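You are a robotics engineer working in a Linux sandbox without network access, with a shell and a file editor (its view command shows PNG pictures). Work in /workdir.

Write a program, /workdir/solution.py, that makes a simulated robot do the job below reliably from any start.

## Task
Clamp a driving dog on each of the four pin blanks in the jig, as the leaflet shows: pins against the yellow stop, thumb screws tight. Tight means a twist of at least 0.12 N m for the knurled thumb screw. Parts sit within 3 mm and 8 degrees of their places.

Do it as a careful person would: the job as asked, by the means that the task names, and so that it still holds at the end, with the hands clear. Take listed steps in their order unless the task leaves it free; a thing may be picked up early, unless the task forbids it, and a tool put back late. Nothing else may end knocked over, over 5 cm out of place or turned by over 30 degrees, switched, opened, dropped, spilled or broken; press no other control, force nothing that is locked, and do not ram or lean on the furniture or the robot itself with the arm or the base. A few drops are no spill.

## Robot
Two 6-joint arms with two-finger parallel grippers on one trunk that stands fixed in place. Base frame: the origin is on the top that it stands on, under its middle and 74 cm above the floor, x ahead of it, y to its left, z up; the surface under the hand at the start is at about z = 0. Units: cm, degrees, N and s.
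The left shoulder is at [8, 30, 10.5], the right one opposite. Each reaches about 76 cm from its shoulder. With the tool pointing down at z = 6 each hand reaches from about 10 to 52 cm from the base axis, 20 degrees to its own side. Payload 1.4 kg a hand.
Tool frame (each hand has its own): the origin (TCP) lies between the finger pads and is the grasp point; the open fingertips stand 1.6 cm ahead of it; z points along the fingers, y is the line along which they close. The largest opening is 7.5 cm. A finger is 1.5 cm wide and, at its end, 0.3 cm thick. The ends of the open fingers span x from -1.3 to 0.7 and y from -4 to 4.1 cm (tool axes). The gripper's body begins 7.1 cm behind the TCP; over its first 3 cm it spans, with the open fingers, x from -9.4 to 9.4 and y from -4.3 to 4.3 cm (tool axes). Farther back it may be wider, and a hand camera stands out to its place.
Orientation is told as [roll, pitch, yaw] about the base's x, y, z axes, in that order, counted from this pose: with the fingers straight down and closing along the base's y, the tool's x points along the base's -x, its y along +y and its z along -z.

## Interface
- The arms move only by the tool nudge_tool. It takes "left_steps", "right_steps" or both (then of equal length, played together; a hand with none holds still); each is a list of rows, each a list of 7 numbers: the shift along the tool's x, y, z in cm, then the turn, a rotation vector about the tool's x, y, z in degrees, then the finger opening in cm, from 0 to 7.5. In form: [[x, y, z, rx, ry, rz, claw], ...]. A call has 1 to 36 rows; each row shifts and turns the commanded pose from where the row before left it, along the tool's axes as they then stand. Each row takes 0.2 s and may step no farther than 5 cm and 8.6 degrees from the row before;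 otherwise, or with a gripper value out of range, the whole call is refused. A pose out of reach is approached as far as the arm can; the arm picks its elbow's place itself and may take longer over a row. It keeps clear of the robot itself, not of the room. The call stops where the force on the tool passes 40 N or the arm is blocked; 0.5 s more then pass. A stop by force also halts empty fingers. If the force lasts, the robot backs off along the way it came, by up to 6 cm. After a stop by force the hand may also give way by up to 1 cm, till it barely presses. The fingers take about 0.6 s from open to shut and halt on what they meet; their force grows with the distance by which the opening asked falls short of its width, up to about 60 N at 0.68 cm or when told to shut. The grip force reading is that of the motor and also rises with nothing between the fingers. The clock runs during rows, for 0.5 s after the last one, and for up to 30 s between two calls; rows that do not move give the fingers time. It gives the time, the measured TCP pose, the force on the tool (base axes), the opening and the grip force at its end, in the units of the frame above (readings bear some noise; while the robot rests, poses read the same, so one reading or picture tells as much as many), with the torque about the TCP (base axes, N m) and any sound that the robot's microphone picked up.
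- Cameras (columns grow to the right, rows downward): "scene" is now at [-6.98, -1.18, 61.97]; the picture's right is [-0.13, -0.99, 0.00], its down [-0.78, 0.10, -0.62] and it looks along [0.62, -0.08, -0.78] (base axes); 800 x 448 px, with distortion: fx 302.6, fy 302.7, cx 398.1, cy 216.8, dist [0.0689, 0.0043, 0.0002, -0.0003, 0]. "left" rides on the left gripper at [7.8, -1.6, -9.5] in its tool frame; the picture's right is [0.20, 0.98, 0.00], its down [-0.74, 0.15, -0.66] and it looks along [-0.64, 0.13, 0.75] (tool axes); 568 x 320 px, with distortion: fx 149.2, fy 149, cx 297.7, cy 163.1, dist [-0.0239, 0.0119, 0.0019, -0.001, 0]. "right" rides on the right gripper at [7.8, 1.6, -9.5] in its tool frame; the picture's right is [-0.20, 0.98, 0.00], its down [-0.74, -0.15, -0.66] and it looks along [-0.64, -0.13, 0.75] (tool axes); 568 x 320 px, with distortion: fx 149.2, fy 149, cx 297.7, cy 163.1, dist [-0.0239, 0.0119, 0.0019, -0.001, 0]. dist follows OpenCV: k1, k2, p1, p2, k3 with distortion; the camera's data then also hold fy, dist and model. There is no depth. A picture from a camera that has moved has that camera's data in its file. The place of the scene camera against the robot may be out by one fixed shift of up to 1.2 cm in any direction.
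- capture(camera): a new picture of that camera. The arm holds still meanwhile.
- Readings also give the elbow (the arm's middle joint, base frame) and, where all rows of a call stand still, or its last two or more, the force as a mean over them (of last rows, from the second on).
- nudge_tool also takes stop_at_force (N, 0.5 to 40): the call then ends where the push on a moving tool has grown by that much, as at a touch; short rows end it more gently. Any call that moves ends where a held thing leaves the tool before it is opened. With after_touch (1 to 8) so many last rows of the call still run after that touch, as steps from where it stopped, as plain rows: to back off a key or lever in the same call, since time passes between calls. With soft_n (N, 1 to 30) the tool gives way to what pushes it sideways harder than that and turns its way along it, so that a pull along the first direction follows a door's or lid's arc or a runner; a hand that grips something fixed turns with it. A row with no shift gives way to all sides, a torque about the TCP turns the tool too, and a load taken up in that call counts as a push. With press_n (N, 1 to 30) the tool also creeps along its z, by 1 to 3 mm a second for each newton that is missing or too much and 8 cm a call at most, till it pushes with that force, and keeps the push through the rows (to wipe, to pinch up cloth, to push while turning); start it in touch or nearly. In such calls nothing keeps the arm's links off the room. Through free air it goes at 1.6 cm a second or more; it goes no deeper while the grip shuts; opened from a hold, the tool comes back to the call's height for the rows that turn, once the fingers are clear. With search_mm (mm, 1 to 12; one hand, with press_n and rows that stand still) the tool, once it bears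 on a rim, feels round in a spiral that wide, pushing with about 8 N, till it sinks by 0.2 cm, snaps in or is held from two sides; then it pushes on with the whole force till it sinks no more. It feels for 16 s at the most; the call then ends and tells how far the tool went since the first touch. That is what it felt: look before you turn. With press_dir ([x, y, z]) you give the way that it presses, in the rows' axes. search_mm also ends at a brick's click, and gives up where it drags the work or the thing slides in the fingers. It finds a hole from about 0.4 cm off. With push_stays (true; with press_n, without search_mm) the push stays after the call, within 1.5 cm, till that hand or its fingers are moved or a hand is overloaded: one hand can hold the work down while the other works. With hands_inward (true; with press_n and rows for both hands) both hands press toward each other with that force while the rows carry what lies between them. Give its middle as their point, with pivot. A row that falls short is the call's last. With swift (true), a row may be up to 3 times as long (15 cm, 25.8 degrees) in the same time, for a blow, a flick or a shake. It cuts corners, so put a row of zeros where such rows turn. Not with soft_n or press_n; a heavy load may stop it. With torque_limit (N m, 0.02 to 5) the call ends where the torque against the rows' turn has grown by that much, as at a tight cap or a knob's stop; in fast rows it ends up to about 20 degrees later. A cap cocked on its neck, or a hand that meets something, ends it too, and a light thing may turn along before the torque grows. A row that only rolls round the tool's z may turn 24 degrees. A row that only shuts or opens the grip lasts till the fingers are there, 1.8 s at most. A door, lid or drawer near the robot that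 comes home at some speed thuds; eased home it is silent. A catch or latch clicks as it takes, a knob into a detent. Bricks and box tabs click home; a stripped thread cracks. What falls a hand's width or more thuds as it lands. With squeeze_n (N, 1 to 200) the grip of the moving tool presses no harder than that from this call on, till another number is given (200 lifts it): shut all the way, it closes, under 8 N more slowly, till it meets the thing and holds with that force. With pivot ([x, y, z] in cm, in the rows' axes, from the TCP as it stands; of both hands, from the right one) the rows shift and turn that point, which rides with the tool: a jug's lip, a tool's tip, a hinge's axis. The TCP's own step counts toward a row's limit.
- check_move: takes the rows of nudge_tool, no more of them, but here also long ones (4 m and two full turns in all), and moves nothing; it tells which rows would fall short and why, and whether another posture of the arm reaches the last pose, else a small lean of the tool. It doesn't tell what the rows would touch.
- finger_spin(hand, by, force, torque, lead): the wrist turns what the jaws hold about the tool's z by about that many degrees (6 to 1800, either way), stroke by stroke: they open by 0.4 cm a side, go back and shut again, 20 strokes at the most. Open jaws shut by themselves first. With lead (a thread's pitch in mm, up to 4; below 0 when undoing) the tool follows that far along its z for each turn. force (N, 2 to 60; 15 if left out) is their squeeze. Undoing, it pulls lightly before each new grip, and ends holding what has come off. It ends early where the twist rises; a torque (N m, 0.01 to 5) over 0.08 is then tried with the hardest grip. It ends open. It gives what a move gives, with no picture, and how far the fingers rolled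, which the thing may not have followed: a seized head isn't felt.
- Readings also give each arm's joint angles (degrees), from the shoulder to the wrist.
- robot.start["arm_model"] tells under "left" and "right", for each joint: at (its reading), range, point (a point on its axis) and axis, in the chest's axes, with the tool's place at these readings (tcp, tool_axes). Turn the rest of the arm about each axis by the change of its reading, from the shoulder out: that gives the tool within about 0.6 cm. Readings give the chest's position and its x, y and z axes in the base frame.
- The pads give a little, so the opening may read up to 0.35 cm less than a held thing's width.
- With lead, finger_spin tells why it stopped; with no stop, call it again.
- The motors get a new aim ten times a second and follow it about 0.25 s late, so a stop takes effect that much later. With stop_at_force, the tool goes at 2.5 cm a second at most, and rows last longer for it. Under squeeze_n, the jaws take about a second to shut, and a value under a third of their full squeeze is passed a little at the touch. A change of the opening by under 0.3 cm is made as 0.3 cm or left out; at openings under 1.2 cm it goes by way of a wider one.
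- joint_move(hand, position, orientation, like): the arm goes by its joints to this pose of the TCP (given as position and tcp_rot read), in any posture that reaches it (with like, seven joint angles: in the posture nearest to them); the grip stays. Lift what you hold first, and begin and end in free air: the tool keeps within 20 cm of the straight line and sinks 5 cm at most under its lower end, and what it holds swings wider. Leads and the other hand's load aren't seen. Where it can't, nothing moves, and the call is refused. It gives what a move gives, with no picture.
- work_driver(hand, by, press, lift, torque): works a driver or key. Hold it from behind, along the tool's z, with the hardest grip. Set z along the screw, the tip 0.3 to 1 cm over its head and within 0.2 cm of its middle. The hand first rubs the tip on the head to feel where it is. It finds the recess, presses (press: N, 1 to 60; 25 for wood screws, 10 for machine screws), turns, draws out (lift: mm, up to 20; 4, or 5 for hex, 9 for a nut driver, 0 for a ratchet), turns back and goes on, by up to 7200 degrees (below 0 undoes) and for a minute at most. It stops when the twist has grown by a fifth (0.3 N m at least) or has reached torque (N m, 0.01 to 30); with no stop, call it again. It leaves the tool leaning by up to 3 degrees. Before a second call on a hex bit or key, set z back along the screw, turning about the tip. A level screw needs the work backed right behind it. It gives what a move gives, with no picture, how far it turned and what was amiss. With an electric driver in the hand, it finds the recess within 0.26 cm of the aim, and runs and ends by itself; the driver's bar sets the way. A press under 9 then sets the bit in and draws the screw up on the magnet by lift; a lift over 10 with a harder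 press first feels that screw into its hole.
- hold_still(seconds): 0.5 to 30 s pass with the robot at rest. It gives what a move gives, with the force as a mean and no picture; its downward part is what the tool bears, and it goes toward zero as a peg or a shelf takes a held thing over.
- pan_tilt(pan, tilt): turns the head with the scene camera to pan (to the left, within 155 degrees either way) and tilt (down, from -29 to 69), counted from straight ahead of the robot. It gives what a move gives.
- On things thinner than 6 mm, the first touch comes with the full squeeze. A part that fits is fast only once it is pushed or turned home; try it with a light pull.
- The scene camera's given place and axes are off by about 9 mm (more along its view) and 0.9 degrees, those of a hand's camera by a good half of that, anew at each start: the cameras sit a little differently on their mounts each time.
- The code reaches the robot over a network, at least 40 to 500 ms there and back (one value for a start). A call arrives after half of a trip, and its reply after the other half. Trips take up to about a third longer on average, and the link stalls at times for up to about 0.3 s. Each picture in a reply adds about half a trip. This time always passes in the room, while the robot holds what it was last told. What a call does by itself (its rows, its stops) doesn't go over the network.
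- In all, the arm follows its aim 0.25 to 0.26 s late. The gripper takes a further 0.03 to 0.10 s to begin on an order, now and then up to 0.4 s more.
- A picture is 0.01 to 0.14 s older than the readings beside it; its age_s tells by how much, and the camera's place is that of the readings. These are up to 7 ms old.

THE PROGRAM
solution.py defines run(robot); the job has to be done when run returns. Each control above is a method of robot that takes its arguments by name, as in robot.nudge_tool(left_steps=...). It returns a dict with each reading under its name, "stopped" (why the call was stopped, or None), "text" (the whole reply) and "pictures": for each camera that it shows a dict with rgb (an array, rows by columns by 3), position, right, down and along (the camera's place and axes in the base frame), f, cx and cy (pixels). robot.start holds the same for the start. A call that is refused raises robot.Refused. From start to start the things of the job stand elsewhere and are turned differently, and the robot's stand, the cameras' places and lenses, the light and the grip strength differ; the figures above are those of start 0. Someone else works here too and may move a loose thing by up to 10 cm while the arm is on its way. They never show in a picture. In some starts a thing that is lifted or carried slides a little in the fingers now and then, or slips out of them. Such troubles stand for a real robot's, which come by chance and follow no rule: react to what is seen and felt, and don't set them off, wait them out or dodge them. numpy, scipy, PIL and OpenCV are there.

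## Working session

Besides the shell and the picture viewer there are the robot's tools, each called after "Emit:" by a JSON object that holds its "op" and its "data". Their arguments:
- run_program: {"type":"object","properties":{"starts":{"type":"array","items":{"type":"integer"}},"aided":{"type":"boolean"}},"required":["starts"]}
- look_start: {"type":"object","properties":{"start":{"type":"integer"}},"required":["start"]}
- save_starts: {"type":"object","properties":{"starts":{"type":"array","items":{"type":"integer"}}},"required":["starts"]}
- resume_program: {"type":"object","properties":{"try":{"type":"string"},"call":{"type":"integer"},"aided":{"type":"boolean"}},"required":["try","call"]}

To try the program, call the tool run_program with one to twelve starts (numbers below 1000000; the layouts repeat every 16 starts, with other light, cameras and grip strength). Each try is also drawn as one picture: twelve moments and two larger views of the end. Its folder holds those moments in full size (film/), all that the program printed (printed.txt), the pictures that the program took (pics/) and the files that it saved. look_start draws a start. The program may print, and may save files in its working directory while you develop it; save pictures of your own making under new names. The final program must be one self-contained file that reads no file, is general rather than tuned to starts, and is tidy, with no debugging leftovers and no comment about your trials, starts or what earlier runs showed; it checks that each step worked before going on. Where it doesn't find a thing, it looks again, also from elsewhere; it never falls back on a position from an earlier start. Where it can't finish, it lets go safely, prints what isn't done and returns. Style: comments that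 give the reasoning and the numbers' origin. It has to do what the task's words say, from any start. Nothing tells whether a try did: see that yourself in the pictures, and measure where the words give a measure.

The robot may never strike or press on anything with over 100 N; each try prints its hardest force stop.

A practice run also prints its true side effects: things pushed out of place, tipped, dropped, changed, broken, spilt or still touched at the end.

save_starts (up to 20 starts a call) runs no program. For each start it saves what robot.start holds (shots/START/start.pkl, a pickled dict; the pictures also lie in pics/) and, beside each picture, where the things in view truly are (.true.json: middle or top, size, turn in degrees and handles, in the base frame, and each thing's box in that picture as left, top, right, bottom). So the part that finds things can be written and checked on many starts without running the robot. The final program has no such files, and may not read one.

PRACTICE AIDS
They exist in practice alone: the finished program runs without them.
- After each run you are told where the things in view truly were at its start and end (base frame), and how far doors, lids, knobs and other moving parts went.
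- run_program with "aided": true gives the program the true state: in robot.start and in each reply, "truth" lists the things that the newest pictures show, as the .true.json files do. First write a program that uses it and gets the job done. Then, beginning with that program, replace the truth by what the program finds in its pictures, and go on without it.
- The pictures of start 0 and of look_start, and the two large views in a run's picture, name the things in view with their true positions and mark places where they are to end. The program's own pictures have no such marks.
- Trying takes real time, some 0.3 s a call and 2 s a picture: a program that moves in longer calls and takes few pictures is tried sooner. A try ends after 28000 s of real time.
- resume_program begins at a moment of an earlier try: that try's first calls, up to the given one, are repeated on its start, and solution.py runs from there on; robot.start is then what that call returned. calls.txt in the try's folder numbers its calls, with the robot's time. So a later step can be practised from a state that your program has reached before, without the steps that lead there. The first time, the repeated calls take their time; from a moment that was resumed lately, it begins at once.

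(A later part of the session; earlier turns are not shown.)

Emit:
{"op": "run_program", "data": {"starts": [224,225,226,227,228,229,230,231,232,233,236,239]}}

```text
start 224: the program ran to its end; ended at 1938 s after 921 calls; force stops 0; side effects: none; picture: runs/034_start224/film.png
truly, at the start (base frame, cm): tailed driving dog middle [20.6, -3.4, 3.7], turned -176.0 degrees; plain pin blank middle [79.5, 10.1, 2.6], turned -148.0 degrees; tailed driving dog middle [14.2, -3.9, 3.7], turned -176.0 degrees; plain pin blank middle [76.0, 7.8, 2.6], turned -148.0 degrees; tailed driving dog middle [21.0, -9.8, 3.7], turned -176.0 degrees; plain pin blank middle [72.4, 5.6, 2.6], turned -148.0 degrees; tailed driving dog middle [14.6, -10.3, 3.7], turned -176.0 degrees; plain pin blank middle [68.9, 3.3, 2.6], turned -148.0 degrees; knurled thumb screw middle [27.3, 15.3, 1.8], turned 152.0 degrees; knurled thumb screw middle [22.7, 17.7, 1.8], turned 152.0 degrees; knurled thumb screw middle [24.9, 10.7, 1.8], turned 152.0 degrees; knurled thumb screw middle [20.3, 13.1, 1.8], turned 152.0 degrees; screw block middle [23.8, 14.2, 0.9], turned 152.0 degrees; leaflet middle [64.5, -29.4, 13.3], turned -159.0 degrees; dog block middle [17.6, -6.8, 1.4], turned -176.0 degrees; pin rest middle [74.2, 6.7, 1.4], turned -148.0 degrees
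truly, at the end (base frame, cm): tailed driving dog middle [53.5, -5.4, 4.3], turned -180.0 degrees; plain pin blank middle [53.5, 0.0, 5.6], turned -180.0 degrees; tailed driving dog middle [39.5, -5.4, 4.3], turned -179.0 degrees; plain pin blank middle [46.5, 0.0, 5.6], turned -180.0 degrees; tailed driving dog middle [46.5, -5.4, 4.3], turned -179.0 degrees; plain pin blank middle [39.5, 0.0, 5.6], turned -180.0 degrees; tailed driving dog middle [32.5, -5.4, 4.3], turned -179.0 degrees; plain pin blank middle [32.5, 0.0, 5.6], turned 0.0 degrees; knurled thumb screw middle [46.5, -5.4, 7.6], turned 121.0 degrees; knurled thumb screw middle [53.5, -5.4, 7.6], turned 109.0 degrees; knurled thumb screw middle [32.5, -5.4, 7.6], turned 130.0 degrees; knurled thumb screw middle [39.5, -5.4, 7.6], turned 121.0 degrees; dog block middle [17.6, -6.8, 1.4], turned -176.0 degrees; screw block middle [23.8, 14.1, 0.9], turned 152.0 degrees; leaflet middle [64.5, -29.4, 13.3], turned -159.0 degrees
Done: 4 of 4 dogs seated, 4 of 4 pins against the stop, 4 of 4 screws tight
calls 921 views 244 real 2361 cpu 315

start 225: the program ran to its end; ended at 2101 s after 842 calls; force stops 0; side effects: none; picture: runs/034_start225/film.png
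truly, at the start (base frame, cm): tailed driving dog middle [34.8, -43.9, 3.7], turned -92.0 degrees; plain pin blank middle [27.8, 26.2, 2.6], turned -83.0 degrees; tailed driving dog middle [34.5, -50.3, 3.7], turned -92.0 degrees; plain pin blank middle [28.3, 22.0, 2.6], turned -83.0 degrees; tailed driving dog middle [41.2, -44.2, 3.7], turned -92.0 degrees; plain pin blank middle [28.8, 17.9, 2.6], turned -83.0 degrees; tailed driving dog middle [40.9, -50.6, 3.7], turned -92.0 degrees; plain pin blank middle [29.3, 13.7, 2.6], turned -83.0 degrees; knurled thumb screw middle [23.0, -39.0, 1.8], turned -92.0 degrees; knurled thumb screw middle [22.8, -44.2, 1.8], turned -92.0 degrees; knurled thumb screw middle [28.2, -39.2, 1.8], turned -92.0 degrees; knurled thumb screw middle [28.0, -44.4, 1.8], turned -92.0 degrees; pin rest middle [28.6, 19.9, 1.4], turned -83.0 degrees; screw block middle [25.5, -41.7, 0.9], turned -92.0 degrees; dog block middle [37.8, -47.3, 1.4], turned -92.0 degrees; brown crate middle [67.0, 35.5, 5.2], turned -87.0 degrees
truly, at the end (base frame, cm): tailed driving dog middle [35.4, -27.5, 4.3], turned -89.0 degrees; plain pin blank middle [30.0, -13.5, 5.6], turned -90.0 degrees; tailed driving dog middle [35.4, -13.5, 4.3], turned 90.0 degrees; plain pin blank middle [30.0, -6.5, 5.6], turned -90.0 degrees; tailed driving dog middle [35.4, -20.5, 4.3], turned 91.0 degrees; plain pin blank middle [30.0, -20.5, 5.6], turned -90.0 degrees; tailed driving dog middle [35.4, -6.5, 4.3], turned 91.0 degrees; plain pin blank middle [30.0, -27.5, 5.6], turned -90.0 degrees; knurled thumb screw middle [35.4, -20.5, 7.6], turned -49.0 degrees; knurled thumb screw middle [35.4, -27.5, 7.6], turned -48.0 degrees; knurled thumb screw middle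 [35.4, -6.5, 7.6], turned -30.0 degrees; knurled thumb screw middle [35.4, -13.5, 7.6], turned -30.0 degrees; screw block middle [25.6, -41.7, 0.9], turned -93.0 degrees; dog block middle [37.8, -47.3, 1.4], turned -92.0 degrees; pin rest middle [28.5, 19.8, 1.4], turned -83.0 degrees
Done: 4 of 4 dogs seated, 4 of 4 pins against the stop, 4 of 4 screws tight
calls 842 views 246 real 2481 cpu 361

start 226: the program ran to its end; ended at 2185 s after 985 calls; force stops 0; side effects: none; picture: runs/034_start226/film.png
truly, at the start (base frame, cm): tailed driving dog middle [16.3, -5.4, 3.7], turned -170.0 degrees; plain pin blank middle [79.9, 6.8, 2.6], turned -149.0 degrees; tailed driving dog middle [10.0, -6.5, 3.7], turned -170.0 degrees; plain pin blank middle [76.3, 4.6, 2.6], turned -149.0 degrees; tailed driving dog middle [17.3, -11.7, 3.7], turned -170.0 degrees; plain pin blank middle [72.7, 2.4, 2.6], turned -149.0 degrees; tailed driving dog middle [11.0, -12.8, 3.7], turned -170.0 degrees; plain pin blank middle [69.2, 0.2, 2.6], turned -149.0 degrees; knurled thumb screw middle [31.7, 19.3, 1.8], turned -163.0 degrees; knurled thumb screw middle [26.7, 17.7, 1.8], turned -163.0 degrees; knurled thumb screw middle [33.2, 14.3, 1.8], turned -163.0 degrees; knurled thumb screw middle [28.3, 12.8, 1.8], turned -163.0 degrees; screw block middle [30.0, 16.0, 0.9], turned -163.0 degrees; dog block middle [13.6, -9.1, 1.4], turned -170.0 degrees; pin rest middle [74.5, 3.5, 1.4], turned -149.0 degrees
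truly, at the end (base frame, cm): tailed driving dog middle [46.5, -5.4, 4.3], turned -179.0 degrees; plain pin blank middle [53.5, 0.0, 5.6], turned -180.0 degrees; tailed driving dog middle [32.5, -5.4, 4.3], turned -178.0 degrees; plain pin blank middle [46.5, 0.0, 5.6], turned -180.0 degrees; tailed driving dog middle [53.5, -5.4, 4.3], turned -179.0 degrees; plain pin blank middle [39.5, 0.0, 5.6], turned 0.0 degrees; tailed driving dog middle [39.5, -5.4, 4.3], turned 180.0 degrees; plain pin blank middle [32.5, 0.0, 5.6], turned 0.0 degrees; knurled thumb screw middle [32.5, -5.4, 7.6], turned 170.0 degrees; knurled thumb screw middle [53.5, -5.4, 7.6], turned 161.0 degrees; knurled thumb screw middle [39.5, -5.4, 7.6], turned 178.0 degrees; knurled thumb screw middle [46.5, -5.4, 7.6], turned 172.0 degrees; screw block middle [30.0, 16.0, 0.9], turned -162.0 degrees; dog block middle [13.6, -9.1, 1.4], turned -170.0 degrees
Done: 4 of 4 dogs seated, 4 of 4 pins against the stop, 4 of 4 screws tight
calls 985 views 265 real 2518 cpu 345

start 227: the program ran to its end; ended at 1715 s after 729 calls; force stops 0; side effects: none; picture: runs/034_start227/film.png
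truly, at the start (base frame, cm): tailed driving dog middle [23.4, -60.8, 3.7], turned -73.0 degrees; plain pin blank middle [22.0, -0.7, 2.6], turned -97.0 degrees; tailed driving dog middle [25.3, -66.9, 3.7], turned -73.0 degrees; plain pin blank middle [21.4, -4.8, 2.6], turned -97.0 degrees; tailed driving dog middle [29.5, -58.9, 3.7], turned -73.0 degrees; plain pin blank middle [20.9, -9.0, 2.6], turned -97.0 degrees; tailed driving dog middle [31.4, -65.0, 3.7], turned -73.0 degrees; plain pin blank middle [20.4, -13.2, 2.6], turned -97.0 degrees; knurled thumb screw middle [2.2, -53.4, 1.8], turned -99.0 degrees; knurled thumb screw middle [1.4, -58.5, 1.8], turned -99.0 degrees; knurled thumb screw middle [7.3, -54.2, 1.8], turned -99.0 degrees; knurled thumb screw middle [6.5, -59.3, 1.8], turned -99.0 degrees; leaflet middle [49.2, -47.6, 13.3], turned -92.0 degrees; brown crate middle [57.0, 15.5, 5.2], turned -87.0 degrees; pin rest middle [21.2, -6.9, 1.4], turned -97.0 degrees; dog block middle [27.4, -62.9, 1.4], turned -73.0 degrees
truly, at the end (base frame, cm): tailed driving dog middle [25.4, -26.5, 4.3], turned 88.0 degrees; plain pin blank middle [20.0, -47.5, 5.6], turned -90.0 degrees; tailed driving dog middle [25.4, -47.5, 4.3], turned -89.0 degrees; tailed driving dog middle [25.4, -33.5, 4.3], turned -92.0 degrees; plain pin blank middle [20.0, -26.5, 5.6], turned -90.0 degrees; knurled thumb screw middle [25.4, -47.5, 7.6], turned -50.0 degrees; knurled thumb screw middle [25.4, -26.5, 7.6], turned -12.0 degrees; screw block middle [4.4, -56.4, 0.9], turned -99.0 degrees; brown crate middle [57.0, 15.5, 5.2], turned -87.0 degrees; dog block middle [27.4, -62.9, 1.4], turned -73.0 degrees; pin rest middle [21.2, -6.9, 1.4], turned -97.0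 degrees; leaflet middle [49.2, -47.6, 13.3], turned -92.0 degrees
Done: 4 of 4 dogs seated, 4 of 4 pins against the stop, 4 of 4 screws tight
calls 729 views 217 real 2128 cpu 265

start 228: the program ran to its end; ended at 1825 s after 746 calls; force stops 0; side effects: none; picture: runs/034_start228/film.png
truly, at the start (base frame, cm): tailed driving dog middle [33.3, -41.8, 3.7], turned -67.0 degrees; plain pin blank middle [31.5, 31.6, 2.6], turned -73.0 degrees; tailed driving dog middle [35.8, -47.7, 3.7], turned -67.0 degrees; plain pin blank middle [32.8, 27.6, 2.6], turned -73.0 degrees; tailed driving dog middle [39.2, -39.4, 3.7], turned -67.0 degrees; plain pin blank middle [34.0, 23.6, 2.6], turned -73.0 degrees; tailed driving dog middle [41.7, -45.3, 3.7], turned -67.0 degrees; plain pin blank middle [35.2, 19.6, 2.6], turned -73.0 degrees; knurled thumb screw middle [19.1, -38.8, 1.8], turned -80.0 degrees; knurled thumb screw middle [20.0, -43.9, 1.8], turned -80.0 degrees; knurled thumb screw middle [24.2, -37.9, 1.8], turned -80.0 degrees; knurled thumb screw middle [25.1, -43.0, 1.8], turned -80.0 degrees; pin rest middle [33.4, 25.6, 1.4], turned -73.0 degrees; screw block middle [22.1, -40.9, 0.9], turned -80.0 degrees; dog block middle [37.5, -43.5, 1.4], turned -67.0 degrees; brown crate middle [67.0, 35.5, 5.2], turned -87.0 degrees
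truly, at the end (base frame, cm): tailed driving dog middle [35.4, -27.5, 4.3], turned -88.0 degrees; plain pin blank middle [30.0, -13.5, 5.6], turned -90.0 degrees; tailed driving dog middle [35.4, -6.5, 4.3], turned 91.0 degrees; plain pin blank middle [30.0, -20.5, 5.6], turned -90.0 degrees; tailed driving dog middle [35.4, -13.5, 4.3], turned 90.0 degrees; plain pin blank middle [30.0, -6.5, 5.6], turned -90.0 degrees; tailed driving dog middle [35.4, -20.5, 4.3], turned 91.0 degrees; plain pin blank middle [30.0, -27.5, 5.6], turned -90.0 degrees; knurled thumb screw middle [35.4, -27.5, 7.6], turned -19.0 degrees; knurled thumb screw middle [35.4, -20.5, 7.6], turned -20.0 degrees; knurled thumb screw middle [35.4, -13.5, 7.6], turned -31.0 degrees; knurled thumb screw middle [35.4, -6.5, 7.6], turned -11.0 degrees; screw block middle [22.1, -40.9, 0.9], turned -80.0 degrees; dog block middle [37.5, -43.5, 1.4], turned -67.0 degrees; pin rest middle [33.4, 25.5, 1.4], turned -73.0 degrees; leaflet middle [56.3, -13.4, 13.3], turned -91.0 degrees
Done: 4 of 4 dogs seated, 4 of 4 pins against the stop, 4 of 4 screws tight
calls 746 views 216 real 2228 cpu 292

start 229: the program ran to its end; ended at 1819 s after 742 calls; force stops 0; side effects: none; picture: runs/034_start229/film.png
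truly, at the start (base frame, cm): tailed driving dog middle [33.0, -37.4, 3.7], turned -95.0 degrees; plain pin blank middle [33.8, 30.2, 2.6], turned -82.0 degrees; tailed driving dog middle [32.5, -43.8, 3.7], turned -95.0 degrees; plain pin blank middle [34.4, 26.0, 2.6], turned -82.0 degrees; tailed driving dog middle [39.4, -38.0, 3.7], turned -95.0 degrees; plain pin blank middle [34.9, 21.8, 2.6], turned -82.0 degrees; tailed driving dog middle [38.9, -44.3, 3.7], turned -95.0 degrees; plain pin blank middle [35.5, 17.7, 2.6], turned -82.0 degrees; knurled thumb screw middle [18.5, -41.2, 1.8], turned -73.0 degrees; knurled thumb screw middle [20.0, -46.2, 1.8], turned -73.0 degrees; knurled thumb screw middle [23.5, -39.8, 1.8], turned -73.0 degrees; knurled thumb screw middle [25.0, -44.7, 1.8], turned -73.0 degrees; pin rest middle [34.7, 23.9, 1.4], turned -82.0 degrees; screw block middle [21.8, -43.0, 0.9], turned -73.0 degrees; dog block middle [36.0, -40.9, 1.4], turned -95.0 degrees; brown crate middle [67.0, 35.5, 5.2], turned -87.0 degrees
truly, at the end (base frame, cm): tailed driving dog middle [35.4, -27.5, 4.3], turned 90.0 degrees; plain pin blank middle [30.0, -6.5, 5.6], turned -90.0 degrees; tailed driving dog middle [35.4, -6.5, 4.3], turned 90.0 degrees; plain pin blank middle [30.0, -20.5, 5.6], turned -90.0 degrees; tailed driving dog middle [35.4, -13.5, 4.3], turned -91.0 degrees; plain pin blank middle [30.0, -13.5, 5.6], turned -90.0 degrees; tailed driving dog middle [35.4, -20.5, 4.3], turned 91.0 degrees; plain pin blank middle [30.0, -27.5, 5.6], turned -90.0 degrees; knurled thumb screw middle [35.4, -13.5, 7.6], turned -31.0 degrees; knurled thumb screw middle [35.4, -20.5, 7.6], turned -8.0 degrees; knurled thumb screw middle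 [35.4, -27.5, 7.6], turned -50.0 degrees; knurled thumb screw middle [35.4, -6.5, 7.6], turned 0.0 degrees; screw block middle [21.8, -42.9, 0.9], turned -73.0 degrees; dog block middle [35.9, -40.9, 1.4], turned -95.0 degrees; pin rest middle [34.6, 24.0, 1.4], turned -82.0 degrees
Trouble with a screw: right arm: out of reach
Done: 4 of 4 dogs seated, 4 of 4 pins against the stop, 4 of 4 screws tight
calls 742 views 217 real 2225 cpu 298

start 230: the program ran to its end; ended at 1649 s after 734 calls; force stops 0; side effects: none; picture: runs/034_start230/film.png
truly, at the start (base frame, cm): tailed driving dog middle [35.5, -58.8, 3.7], turned -89.0 degrees; plain pin blank middle [36.9, -3.7, 2.6], turned -115.0 degrees; tailed driving dog middle [35.6, -65.2, 3.7], turned -89.0 degrees; plain pin blank middle [35.1, -7.5, 2.6], turned -115.0 degrees; tailed driving dog middle [41.9, -58.7, 3.7], turned -89.0 degrees; plain pin blank middle [33.3, -11.3, 2.6], turned -115.0 degrees; tailed driving dog middle [42.0, -65.1, 3.7], turned -89.0 degrees; plain pin blank middle [31.6, -15.1, 2.6], turned -115.0 degrees; knurled thumb screw middle [22.6, -59.5, 1.8], turned -77.0 degrees; knurled thumb screw middle [23.7, -64.6, 1.8], turned -77.0 degrees; knurled thumb screw middle [27.6, -58.4, 1.8], turned -77.0 degrees; knurled thumb screw middle [28.8, -63.4, 1.8], turned -77.0 degrees; leaflet middle [57.2, -32.0, 13.3], turned -87.0 degrees; pin rest middle [34.2, -9.4, 1.4], turned -115.0 degrees; brown crate middle [67.0, 15.5, 5.2], turned -87.0 degrees; dog block middle [38.8, -62.0, 1.4], turned -89.0 degrees
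truly, at the end (base frame, cm): tailed driving dog middle [35.4, -33.5, 4.3], turned -89.0 degrees; plain pin blank middle [30.0, -26.5, 5.6], turned -90.0 degrees; tailed driving dog middle [35.4, -26.5, 4.3], turned 89.0 degrees; plain pin blank middle [30.0, -40.5, 5.6], turned -90.0 degrees; tailed driving dog middle [35.4, -40.5, 4.3], turned -90.0 degrees; plain pin blank middle [30.0, -47.5, 5.6], turned -90.0 degrees; tailed driving dog middle [35.4, -47.5, 4.3], turned -91.0 degrees; plain pin blank middle [30.0, -33.5, 5.6], turned -90.0 degrees; knurled thumb screw middle [35.4, -40.5, 7.6], turned -51.0 degrees; knurled thumb screw middle [35.4, -47.5, 7.6], turned -42.0 degrees; knurled thumb screw middle [35.4, -33.5, 7.6], turned -30.0 degrees; knurled thumb screw middle [35.4, -26.5, 7.6], turned -12.0 degrees; pin rest middle [34.2, -9.5, 1.4], turned -115.0 degrees; brown crate middle [67.0, 15.5, 5.2], turned -87.0 degrees; leaflet middle [57.2, -32.0, 13.3], turned -87.0 degrees
Done: 4 of 4 dogs seated, 4 of 4 pins against the stop, 4 of 4 screws tight
calls 734 views 217 real 2026 cpu 255

start 231: the program ran to its end; ended at 1797 s after 787 calls; force stops 0; side effects: none; picture: runs/034_start231/film.png
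truly, at the start (base frame, cm): tailed driving dog middle [33.4, -40.0, 3.7], turned -75.0 degrees; plain pin blank middle [35.0, 27.9, 2.6], turned -123.0 degrees; tailed driving dog middle [35.0, -46.2, 3.7], turned -75.0 degrees; plain pin blank middle [32.7, 24.4, 2.6], turned -123.0 degrees; tailed driving dog middle [39.6, -38.4, 3.7], turned -75.0 degrees; plain pin blank middle [30.5, 20.8, 2.6], turned -123.0 degrees; tailed driving dog middle [41.2, -44.6, 3.7], turned -75.0 degrees; plain pin blank middle [28.2, 17.3, 2.6], turned -123.0 degrees; knurled thumb screw middle [15.6, -40.5, 1.8], turned -73.0 degrees; knurled thumb screw middle [17.0, -45.4, 1.8], turned -73.0 degrees; knurled thumb screw middle [20.5, -39.0, 1.8], turned -73.0 degrees; knurled thumb screw middle [22.0, -44.0, 1.8], turned -73.0 degrees; pin rest middle [31.6, 22.6, 1.4], turned -123.0 degrees; screw block middle [18.8, -42.2, 0.9], turned -73.0 degrees; dog block middle [37.3, -42.3, 1.4], turned -75.0 degrees; brown crate middle [67.0, 35.5, 5.2], turned -87.0 degrees
truly, at the end (base frame, cm): tailed driving dog middle [35.4, -20.5, 4.3], turned -90.0 degrees; plain pin blank middle [30.0, -13.5, 5.6], turned -90.0 degrees; tailed driving dog middle [35.4, -6.5, 4.3], turned 91.0 degrees; plain pin blank middle [30.0, -6.5, 5.6], turned -90.0 degrees; tailed driving dog middle [35.4, -27.5, 4.3], turned 91.0 degrees; plain pin blank middle [30.0, -20.5, 5.6], turned -90.0 degrees; tailed driving dog middle [35.4, -13.5, 4.3], turned 91.0 degrees; plain pin blank middle [30.0, -27.5, 5.6], turned 90.0 degrees; knurled thumb screw middle [35.4, -20.5, 7.6], turned 20.0 degrees; knurled thumb screw middle [35.4, -27.5, 7.6], turned -19.0 degrees; knurled thumb screw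 middle [35.4, -6.5, 7.6], turned 21.0 degrees; knurled thumb screw middle [35.4, -13.5, 7.6], turned -139.0 degrees; screw block middle [18.8, -42.2, 0.9], turned -74.0 degrees; dog block middle [37.3, -42.3, 1.4], turned -75.0 degrees; pin rest middle [31.6, 22.6, 1.4], turned -123.0 degrees; leaflet middle [56.6, -25.1, 13.3], turned -92.0 degrees
Trouble with a screw: right arm: out of reach
Trouble with a screw: right arm: out of reach
Done: 4 of 4 dogs seated, 4 of 4 pins against the stop, 4 of 4 screws tight
calls 787 views 231 real 2244 cpu 304

start 232: the program ran to its end; ended at 1693 s after 735 calls; force stops 0; side effects: none; picture: runs/034_start232/film.png
truly, at the start (base frame, cm): tailed driving dog middle [34.5, -42.9, 3.7], turned -77.0 degrees; plain pin blank middle [29.1, 32.0, 2.6], turned -117.0 degrees; tailed driving dog middle [35.9, -49.2, 3.7], turned -77.0 degrees; plain pin blank middle [27.2, 28.2, 2.6], turned -117.0 degrees; tailed driving dog middle [40.7, -41.5, 3.7], turned -77.0 degrees; plain pin blank middle [25.3, 24.5, 2.6], turned -117.0 degrees; tailed driving dog middle [42.1, -47.7, 3.7], turned -77.0 degrees; plain pin blank middle [23.3, 20.8, 2.6], turned -117.0 degrees; knurled thumb screw middle [15.2, -37.0, 1.8], turned -92.0 degrees; knurled thumb screw middle [15.0, -42.2, 1.8], turned -92.0 degrees; knurled thumb screw middle [20.4, -37.3, 1.8], turned -92.0 degrees; knurled thumb screw middle [20.2, -42.4, 1.8], turned -92.0 degrees; pin rest middle [26.2, 26.4, 1.4], turned -117.0 degrees; screw block middle [17.7, -39.7, 0.9], turned -92.0 degrees; dog block middle [38.3, -45.3, 1.4], turned -77.0 degrees; brown crate middle [67.0, 35.5, 5.2], turned -87.0 degrees
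truly, at the end (base frame, cm): tailed driving dog middle [35.4, -20.5, 4.3], turned -91.0 degrees; plain pin blank middle [30.0, -20.5, 5.6], turned -90.0 degrees; tailed driving dog middle [35.4, -6.5, 4.3], turned 89.0 degrees; plain pin blank middle [30.0, -6.5, 5.6], turned -90.0 degrees; tailed driving dog middle [35.4, -27.5, 4.3], turned 88.0 degrees; plain pin blank middle [30.0, -13.5, 5.6], turned -90.0 degrees; tailed driving dog middle [35.4, -13.5, 4.3], turned 91.0 degrees; plain pin blank middle [30.0, -27.5, 5.6], turned -90.0 degrees; knurled thumb screw middle [35.4, -13.5, 7.6], turned 120.0 degrees; knurled thumb screw middle [35.4, -27.5, 7.6], turned -132.0 degrees; knurled thumb screw middle [35.4, -20.5, 7.6], turned 70.0 degrees; knurled thumb screw middle [35.4, -6.5, 7.6], turned -21.0 degrees; screw block middle [17.7, -39.8, 0.9], turned -92.0 degrees; dog block middle [38.3, -45.3, 1.4], turned -77.0 degrees
Done: 4 of 4 dogs seated, 4 of 4 pins against the stop, 4 of 4 screws tight
calls 735 views 212 real 2185 cpu 288

start 233: the program ran to its end; ended at 1733 s after 739 calls; force stops 0; side effects: none; picture: runs/034_start233/film.png
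truly, at the start (base frame, cm): tailed driving dog middle [35.2, -38.6, 3.7], turned -102.0 degrees; plain pin blank middle [31.8, 28.4, 2.6], turned -118.0 degrees; tailed driving dog middle [33.9, -44.9, 3.7], turned -102.0 degrees; plain pin blank middle [29.8, 24.7, 2.6], turned -118.0 degrees; tailed driving dog middle [41.5, -40.0, 3.7], turned -102.0 degrees; plain pin blank middle [27.8, 21.0, 2.6], turned -118.0 degrees; tailed driving dog middle [40.2, -46.2, 3.7], turned -102.0 degrees; plain pin blank middle [25.8, 17.3, 2.6], turned -118.0 degrees; knurled thumb screw middle [22.3, -37.4, 1.8], turned -111.0 degrees; knurled thumb screw middle [20.4, -42.3, 1.8], turned -111.0 degrees; knurled thumb screw middle [27.1, -39.3, 1.8], turned -111.0 degrees; knurled thumb screw middle [25.3, -44.2, 1.8], turned -111.0 degrees; pin rest middle [28.8, 22.8, 1.4], turned -118.0 degrees; screw block middle [23.8, -40.8, 0.9], turned -111.0 degrees; dog block middle [37.7, -42.4, 1.4], turned -102.0 degrees; brown crate middle [67.0, 35.5, 5.2], turned -87.0 degrees
truly, at the end (base frame, cm): tailed driving dog middle [35.4, -13.5, 4.3], turned -92.0 degrees; plain pin blank middle [30.0, -20.5, 5.6], turned -90.0 degrees; tailed driving dog middle [35.4, -6.5, 4.3], turned 91.0 degrees; plain pin blank middle [30.0, -6.5, 5.6], turned -90.0 degrees; tailed driving dog middle [35.4, -20.5, 4.3], turned 92.0 degrees; plain pin blank middle [30.0, -13.5, 5.6], turned -90.0 degrees; tailed driving dog middle [35.4, -27.5, 4.3], turned 92.0 degrees; plain pin blank middle [30.0, -27.5, 5.6], turned 90.0 degrees; knurled thumb screw middle [35.4, -27.5, 7.6], turned -88.0 degrees; knurled thumb screw middle [35.4, -20.5, 7.6], turned -48.0 degrees; knurled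 thumb screw middle [35.4, -6.5, 7.6], turned -49.0 degrees; knurled thumb screw middle [35.4, -13.5, 7.6], turned -52.0 degrees; screw block middle [23.9, -40.7, 0.9], turned -111.0 degrees; dog block middle [37.7, -42.4, 1.4], turned -102.0 degrees; pin rest middle [28.8, 22.8, 1.4], turned -118.0 degrees
Trouble with a pin: the pin is not seen where it should be
Done: 4 of 4 dogs seated, 4 of 4 pins against the stop, 4 of 4 screws tight
calls 739 views 217 real 2224 cpu 317

start 236: the program ran to its end; ended at 2080 s after 721 calls; force stops 0; side effects: none; picture: runs/034_start236/film.png
truly, at the start (base frame, cm): tailed driving dog middle [24.8, -59.3, 3.7], turned -102.0 degrees; plain pin blank middle [21.7, -0.7, 2.6], turned -102.0 degrees; tailed driving dog middle [23.5, -65.5, 3.7], turned -102.0 degrees; plain pin blank middle [20.8, -4.8, 2.6], turned -102.0 degrees; tailed driving dog middle [31.1, -60.6, 3.7], turned -102.0 degrees; plain pin blank middle [19.9, -8.9, 2.6], turned -102.0 degrees; tailed driving dog middle [29.8, -66.9, 3.7], turned -102.0 degrees; plain pin blank middle [19.0, -13.0, 2.6], turned -102.0 degrees; knurled thumb screw middle [7.5, -56.6, 1.8], turned -89.0 degrees; knurled thumb screw middle [7.5, -61.8, 1.8], turned -89.0 degrees; knurled thumb screw middle [12.7, -56.6, 1.8], turned -89.0 degrees; knurled thumb screw middle [12.7, -61.8, 1.8], turned -89.0 degrees; screw block middle [10.1, -59.2, 0.9], turned -89.0 degrees; dog block middle [27.3, -63.1, 1.4], turned -102.0 degrees; brown crate middle [57.0, 15.5, 5.2], turned -87.0 degrees; pin rest middle [20.4, -6.9, 1.4], turned -102.0 degrees
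truly, at the end (base frame, cm): tailed driving dog middle [25.4, -33.5, 4.3], turned -91.0 degrees; plain pin blank middle [20.0, -33.5, 5.6], turned 90.0 degrees; tailed driving dog middle [25.4, -40.5, 4.3], turned -90.0 degrees; plain pin blank middle [20.0, -26.5, 5.6], turned 90.0 degrees; tailed driving dog middle [25.4, -26.5, 4.3], turned 88.0 degrees; plain pin blank middle [20.0, -40.5, 5.6], turned -90.0 degrees; knurled thumb screw middle [25.4, -40.5, 7.6], turned -40.0 degrees; knurled thumb screw middle [25.4, -33.5, 7.6], turned -21.0 degrees; knurled thumb screw middle [25.4, -26.5, 7.6], turned -13.0 degrees; screw block middle [10.1, -59.2, 0.9], turned -89.0 degrees; brown crate middle [57.0, 15.5, 5.2], turned -87.0 degrees; dog block middle [27.3, -63.1, 1.4], turned -102.0 degrees; pin rest middle [20.4, -6.9, 1.4], turned -102.0 degrees
Done: 4 of 4 dogs seated, 4 of 4 pins against the stop, 4 of 4 screws tight
calls 721 views 216 real 2389 cpu 341

start 239: the program ran to its end; ended at 2305 s after 1023 calls; force stops 0; side effects: none; picture: runs/034_start239/film.png
truly, at the start (base frame, cm): tailed driving dog middle [20.2, -5.9, 3.7], turned 175.0 degrees; plain pin blank middle [81.1, 12.4, 2.6], turned 169.0 degrees; tailed driving dog middle [13.9, -5.3, 3.7], turned 175.0 degrees; plain pin blank middle [77.0, 13.2, 2.6], turned 169.0 degrees; tailed driving dog middle [19.7, -12.3, 3.7], turned 175.0 degrees; plain pin blank middle [72.9, 14.0, 2.6], turned 169.0 degrees; tailed driving dog middle [13.3, -11.7, 3.7], turned 175.0 degrees; plain pin blank middle [68.7, 14.7, 2.6], turned 169.0 degrees; knurled thumb screw middle [24.4, 19.1, 1.8], turned -172.0 degrees; knurled thumb screw middle [19.3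, 18.4, 1.8], turned -172.0 degrees; knurled thumb screw middle [25.2, 13.9, 1.8], turned -172.0 degrees; knurled thumb screw middle [20.0, 13.2, 1.8], turned -172.0 degrees; screw block middle [22.2, 16.2, 0.9], turned -172.0 degrees; leaflet middle [54.4, -23.5, 13.3], turned -174.0 degrees; dog block middle [16.8, -8.8, 1.4], turned 175.0 degrees; pin rest middle [74.9, 13.6, 1.4], turned 169.0 degrees
truly, at the end (base frame, cm): tailed driving dog middle [46.5, -5.4, 4.3], turned -179.0 degrees; plain pin blank middle [53.5, 0.0, 5.6], turned -180.0 degrees; tailed driving dog middle [32.5, -5.4, 4.3], turned 2.0 degrees; plain pin blank middle [46.5, 0.0, 5.6], turned -180.0 degrees; tailed driving dog middle [53.5, -5.4, 4.3], turned -180.0 degrees; plain pin blank middle [39.5, 0.0, 5.6], turned -180.0 degrees; tailed driving dog middle [39.5, -5.4, 4.3], turned 179.0 degrees; plain pin blank middle [32.5, 0.0, 5.6], turned -180.0 degrees; knurled thumb screw middle [32.5, -5.4, 7.6], turned 171.0 degrees; knurled thumb screw middle [53.5, -5.4, 7.6], turned 140.0 degrees; knurled thumb screw middle [46.5, -5.4, 7.6], turned 151.0 degrees; knurled thumb screw middle [39.5, -5.4, 7.6], turned 160.0 degrees; dog block middle [16.8, -8.8, 1.4], turned 175.0 degrees; screw block middle [22.3, 16.1, 0.9], turned -172.0 degrees; leaflet middle [54.4, -23.5, 13.3], turned -174.0 degrees
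Trouble with a screw: that is out of reach of the right arm
Done: 4 of 4 dogs seated, 4 of 4 pins against the stop, 4 of 4 screws tight
calls 1023 views 281 real 2734 cpu 442
```

View /workdir/runs/034_start227/film.png

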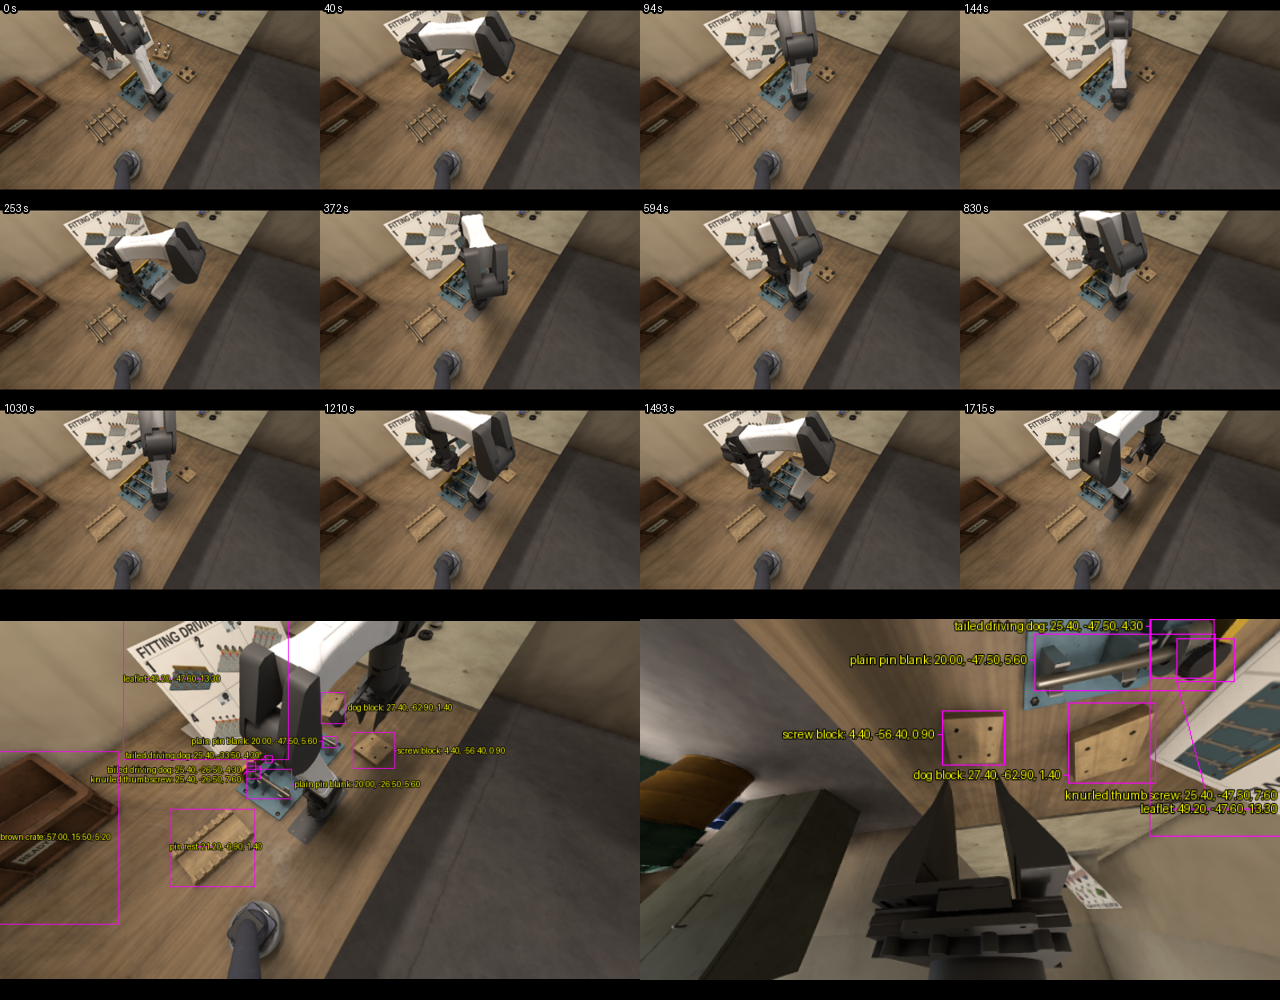

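```bash
cd /workdir; for d in runs/034_*; do echo "$d $(grep -c 'ENTER depth' $d/log.txt) probes; caught: $(grep CAUGHT $d/log.txt | tr -d '\n'); $(grep RECOVER $d/log.txt | cut -c1-150 | tr '\n' ';')"; done; ls runs/034_start227 | grep -v '^v[0-9]' | head -40
```

```text
runs/034_start224 9 probes; caught: ; 
runs/034_start225 18 probes; caught:    CAUGHT False; 
runs/034_start226 12 probes; caught:    CAUGHT False   CAUGHT False   CAUGHT False   CAUGHT False; 
runs/034_start227 8 probes; caught: ; 
runs/034_start228 8 probes; caught: ; 
runs/034_start229 8 probes; caught: ; RECOVER right arm: out of reach ['fit_next', 'fit_next', 'fetch', 'take', 'reach', 'straight', 'glide', 'move', 'send'];
runs/034_start230 8 probes; caught: ; 
runs/034_start231 11 probes; caught:    CAUGHT False   CAUGHT False   CAUGHT False; RECOVER right arm: out of reach ['fit_next', 'fit_next', 'fetch', 'take', 'reach', 'straight', 'glide', 'move', 'send'];RECOVER right arm: out of reach ['fit_next', 'fit_next', 'fetch', 'take', 'reach', 'straight', 'glide', 'move', 'send'];
runs/034_start232 8 probes; caught: ; 
runs/034_start233 8 probes; caught: ; RECOVER the pin is not seen where it should be ['fit_next', 'fit_next', 'place'];
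runs/034_start236 8 probes; caught: ; 
runs/034_start239 15 probes; caught:    CAUGHT False   CAUGHT False; RECOVER that is out of reach of the right arm ['fit_next', 'fit_next', 'tighten', 'stroke', 'glide', 'check'];
calls.txt
dog0.pkl
dog1.pkl
dog2.pkl
dog3.pkl
film
film.png
held
log.txt
pics
pin0.pkl
pin1.pkl
pin2.pkl
pin3.pkl
printed.txt
rec.pkl
screw0.pkl
screw1.pkl
screw2.pkl
screw3.pkl
solution.py
```

```bash
cd /workdir; grep -l -i -E "slipped out|held thing|leaves the tool" runs/0[0-3]*/log.txt 2>/dev/null | while read f; do echo "$f: $(grep -i -E 'slipped out|held thing|leaves the tool' $f | cut -c1-160 | sort | uniq -c | head -3)"; done | head -60
```

```text
runs/023_start0/log.txt:       1    TEXT stopped in row 22 (right hand): the held thing left the tool; the commanded pose is now the measured one
      1 <run_path>.Trouble: the right arm stopped: stopped in row 22 (right hand): the held thing left the tool; the commanded pose is now the measured one
      1 STOPPED stopped in row 22 (right hand): the held thing left the tool; the commanded pose is now the measured one
runs/023_start6/log.txt:       1    TEXT stopped in row 23 (right hand): the held thing left the tool; the commanded pose is now the measured one
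      1 <run_path>.Trouble: the right arm stopped: stopped in row 23 (right hand): the held thing left the tool; the commanded pose is now the measured one
      1 STOPPED stopped in row 23 (right hand): the held thing left the tool; the commanded pose is now the measured one
runs/025_start102/log.txt:       1    TEXT stopped in row 5 (right hand): the held thing left the tool; the commanded pose is now the measured one
      1 RECOVER right arm: stopped in row 5 (right hand): the held thing left the tool; the commanded pose is now the measured one ['fit_next', 'place', 'insert', 'brin
      1 STOPPED stopped in row 5 (right hand): the held thing left the tool; the commanded pose is now the measured one
runs/031_start211/log.txt:       1    TEXT stopped in row 3 (right hand): the held thing left the tool; the commanded pose is now the measured one
      1 RECOVER right arm: stopped in row 3 (right hand): the held thing left the tool; the commanded pose is now the measured one ['fit_next', 'fit_next', 'place', 'in
      1 STOPPED stopped in row 3 (right hand): the held thing left the tool; the commanded pose is now the measured one
runs/032_start223/log.txt:       1    TEXT stopped in row 7 (right hand): the held thing left the tool; the commanded pose is now the measured one
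      1 STOPPED stopped in row 7 (right hand): the held thing left the tool; the commanded pose is now the measured one
```

```bash
cd /workdir; cat dev/x10.py; cat dev/post.py; cat dev/ctx.sh; cat dev/build.py; cat dev/env.sh; du -sh runs; df -h /workdir | tail -1
```

```text
# resume from a saved state: dev/resume.txt names the pickle
def run(robot):
    st=pickle.load(open(RESUME,'rb')); job=restore(robot,st)
    for a in job.arms: a.read(robot.start)
    job.survey=lambda:None
    if 'trouble' in RESUME:
        job.failures=1; job.recover(Trouble('resumed'))
    if 'ONLY' in globals():
        trouble=None
        for _ in range(8):
            try:
                if trouble: job.recover(trouble)
                job.fit_next(ONLY); break
            except Trouble as e:
                print('Trouble',e); trouble=e; job.failures+=1
    else: job.work()
    job.finish(); print(job.done)
run=guarded(run)
from show import *
_o=open
def open_(p,*a): return _o('/tmp/log.txt',*a) if p=='log.txt' else _o(p,*a)
exec(compile(_o('/workdir/dev/dbg.py').read().replace("open('log.txt','w')","sys.stdout"),'dbg','exec'),globals())
def pic(run,name):
    d=json.load(open(f'/workdir/runs/{run}/pics/{name}.json')); d['rgb']=cv2.imread(f'/workdir/runs/{run}/pics/{name}.png')[...,::-1]
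    return d
def load(run,name):
    st=pickle.load(open(f'/workdir/runs/{run}/{name}','rb')); return restore(None,st)
#!/bin/bash
# ctx.sh run_start k n [width]: the n log lines before the k-th RECOVER
L=/workdir/runs/$1/log.txt; at=$(grep -n '^RECOVER' $L | sed -n "$2p" | cut -d: -f1)
head -n $at $L | grep -v 'fingers q\|^SAVED\|TEXT stopped\|^STOPPED' | sed 's/ lead \[.*//; s/\[ */[/g; s/  */ /g; s/ tw / t/; s/in jig/@/' | tail -n $3 | cut -c1-${4:-150}
import glob,sys
src=''.join(open(f).read() for f in sorted(glob.glob('/workdir/src/[a-y]_*.py')))
for f in sys.argv[1:]: src+='\n'+open(f).read()
open('/workdir/solution.py','w').write(src.rstrip()+'\n')
export OPENBLAS_NUM_THREADS=1 MALLOC_TRIM_THRESHOLD_=1000000000 MALLOC_MMAP_THRESHOLD_=1000000000
export PYTHONPATH=$PYTHONPATH:/workdir/dev
11G	runs
/dev/vda        252G   13G   69G  16% /
```

```bash
cd /workdir; for r in 023_start0 023_start6 025_start102 031_start211; do echo "== $r"; at=$(grep -n 'STOPPED.*held thing' runs/$r/log.txt | head -1 | cut -d: -f1); head -n $((at+1)) runs/$r/log.txt | grep -v 'fingers q\|^SAVED' | sed 's/ lead \[.*//; s/\[ */[/g; s/  */ /g' | tail -n 12 | cut -c1-230; done
```

```text
== 023_start0
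-- view 133 right call 467 [32.22 -5.77 9.67]
 jig q=0.84 n=813 s=0.4 moved [0. -0.05 -0. -0. -0.06 0.03] z 0.01
 screw q=0.82 n=37 s=0.3 moved [0. -0. -0.04 0. 0.02 0. ] in jig [-0.01 -10.51 8.55] [-0.11 -0.15 57.3 ]
 grip 2.09
 move right n=24 short [0.06 0.05 -0.07 0.21 0.25 0.67] q [38.4 20.2 86.3 70.9 93.4 72.9] tw 0.1 w 2.09
 move right n=24 short [0.2 -0.01 -0.04 0.09 0.03 0.22] q [46.5 17.2 90.2 73.4 84.1 -110.4] tw -0.08 w 3.58
-- view 134 right call 472 [32.37 -5.81 9.62]
 jig q=0.86 n=809 s=0.4 moved [0.02 0.04 0.02 0.03 0.05 -0.17] z 0.01
 screw q=0.81 n=37 s=0.8 moved [-0. 0. -0.07 0.01 0. 0. ] in jig [-0.01 -10.51 8.49] [-0.1 -0.17 57.3 ]
 grip 2.07
STOPPED stopped in row 22 (right hand): the held thing left the tool; the commanded pose is now the measured one
 TEXT stopped in row 22 (right hand): the held thing left the tool; the commanded pose is now the measured one
== 023_start6
-- view 112 right call 353 [33.96 -33.29 9.74]
 jig q=0.72 n=746 s=0.1 moved [0.01 -0. 0.02 -0.02 -0.02 0.05] z 0.03
 screw q=0.44 n=37 s=0.7 moved [0. -0. -0.07 0. 0. -0. ] in jig [-0.01 3.51 8.58] [-0.15 0.08 57.3 ]
 grip 2.08
 move right n=24 short [0.03 -0. 0.11 0.06 0.22 0.84] q [-11.4 4.2 105.7 64.9 96.7 66.2] tw 0.1 w 2.08
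 move right n=24 short [0.08 0.06 -0.14 0.15 0.1 -0.03] q [-1.1 0.6 109.5 68.7 87.5 -114.7] tw -0.06 w 3.58
-- view 113 right call 358 [33.95 -33.27 9.65]
 jig q=0.73 n=747 s=0.5 moved [0.08 0.04 0.03 0.01 -0.13 0.1 ] z 0.03
 screw q=0.51 n=37 s=0.8 moved [0. -0. -0.07 0.01 -0.01 -0. ] in jig [-0.01 3.51 8.51] [-0.17 0.08 57.3 ]
 grip 2.08
STOPPED stopped in row 23 (right hand): the held thing left the tool; the commanded pose is now the measured one
 TEXT stopped in row 23 (right hand): the held thing left the tool; the commanded pose is now the measured one
== 025_start102
 dog block q=0.83 n=229 s=11.3 moved [-0.14 0.06 0.09 -0.08 0.14 -0.15] z -0.02
 dog q=0.59 n=50 s=0.2 moved [0.01 0.01 0. 0.05 -0.09 -0.31] z 4.98
 move right n=2 short [-0. 0.08 -0.16 -0.07 0.13 0.3 ] q [-41.3 41.6 56.4 63.4 109.3 45.6] tw -0.04 w 2.48
-- view 33 right call 84 [40.58 -63.34 8.29]
 dog block q=0.85 n=259 s=1.4 moved [0.01 0.02 -0.01 0.05 0.04 0.01] z -0.02
 dog q=0.60 n=59 s=0.1 moved [0.01 0. -0. 0.05 -0.03 -0.01] z 4.98
 move right n=5 short [-0.02 0.33 -0.52 0.5 0. 0.18] q [-42.1 42.6 59.8 58.2 109.3 44.8] tw -0.02 w 2.48
 trim left 0.014
 grip 1.36
 move right n=7 short [0.07 -0.63 -0.91 0.19 0. 0.02] q [-41.9 45.2 47.2 69.7 109.3 44.9] tw 0.0 w 1.36
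STOPPED stopped in row 5 (right hand): the held thing left the tool; the commanded pose is now the measured one
 TEXT stopped in row 5 (right hand): the held thing left the tool; the commanded pose is now the measured one
== 031_start211
-- view 12 right call 23 [26.47 -26.87 9.95]
 jig q=0.78 n=897 s=6.2 moved [0.01 0.08 -0.01 0.01 0.07 0.19] z 0.02
 dog NOT SEEN q=0.16 n=42 s=0.0
 move right n=1 short [-0. -0. -0. -0. -0.08 -0. ] q [17. -14.4 122.8 71.1 85.2 -74.6] tw 0.01 w 1.33
 move right n=1 short [0. -0. 0. -0.09 -0. 0. ] q [16.9 -14.4 122.8 71.1 85.1 -74.6] tw 0.02 w 1.33
 trim left 0.028
-- view 13 right call 26 [26.41 -26.76 9.92]
 jig q=0.77 n=894 s=2.6 moved [-0.01 0.02 -0.01 0.04 0.05 -0. ] z 0.02
 dog q=0.37 n=38 s=3.6 moved [-0. 0.44 0.68 10.23 0.05 0.05] in jig [0. 10.95 9.9 ] [57.27 0.01 1.86]
 move right n=1 short [-0. -0. 0. 0.07 0.39 -0. ] q [17. -14.4 122.8 71.2 87.9 -74.6] tw 0.02 w 1.33
STOPPED stopped in row 3 (right hand): the held thing left the tool; the commanded pose is now the measured one
 TEXT stopped in row 3 (right hand): the held thing left the tool; the commanded pose is now the measured one
```

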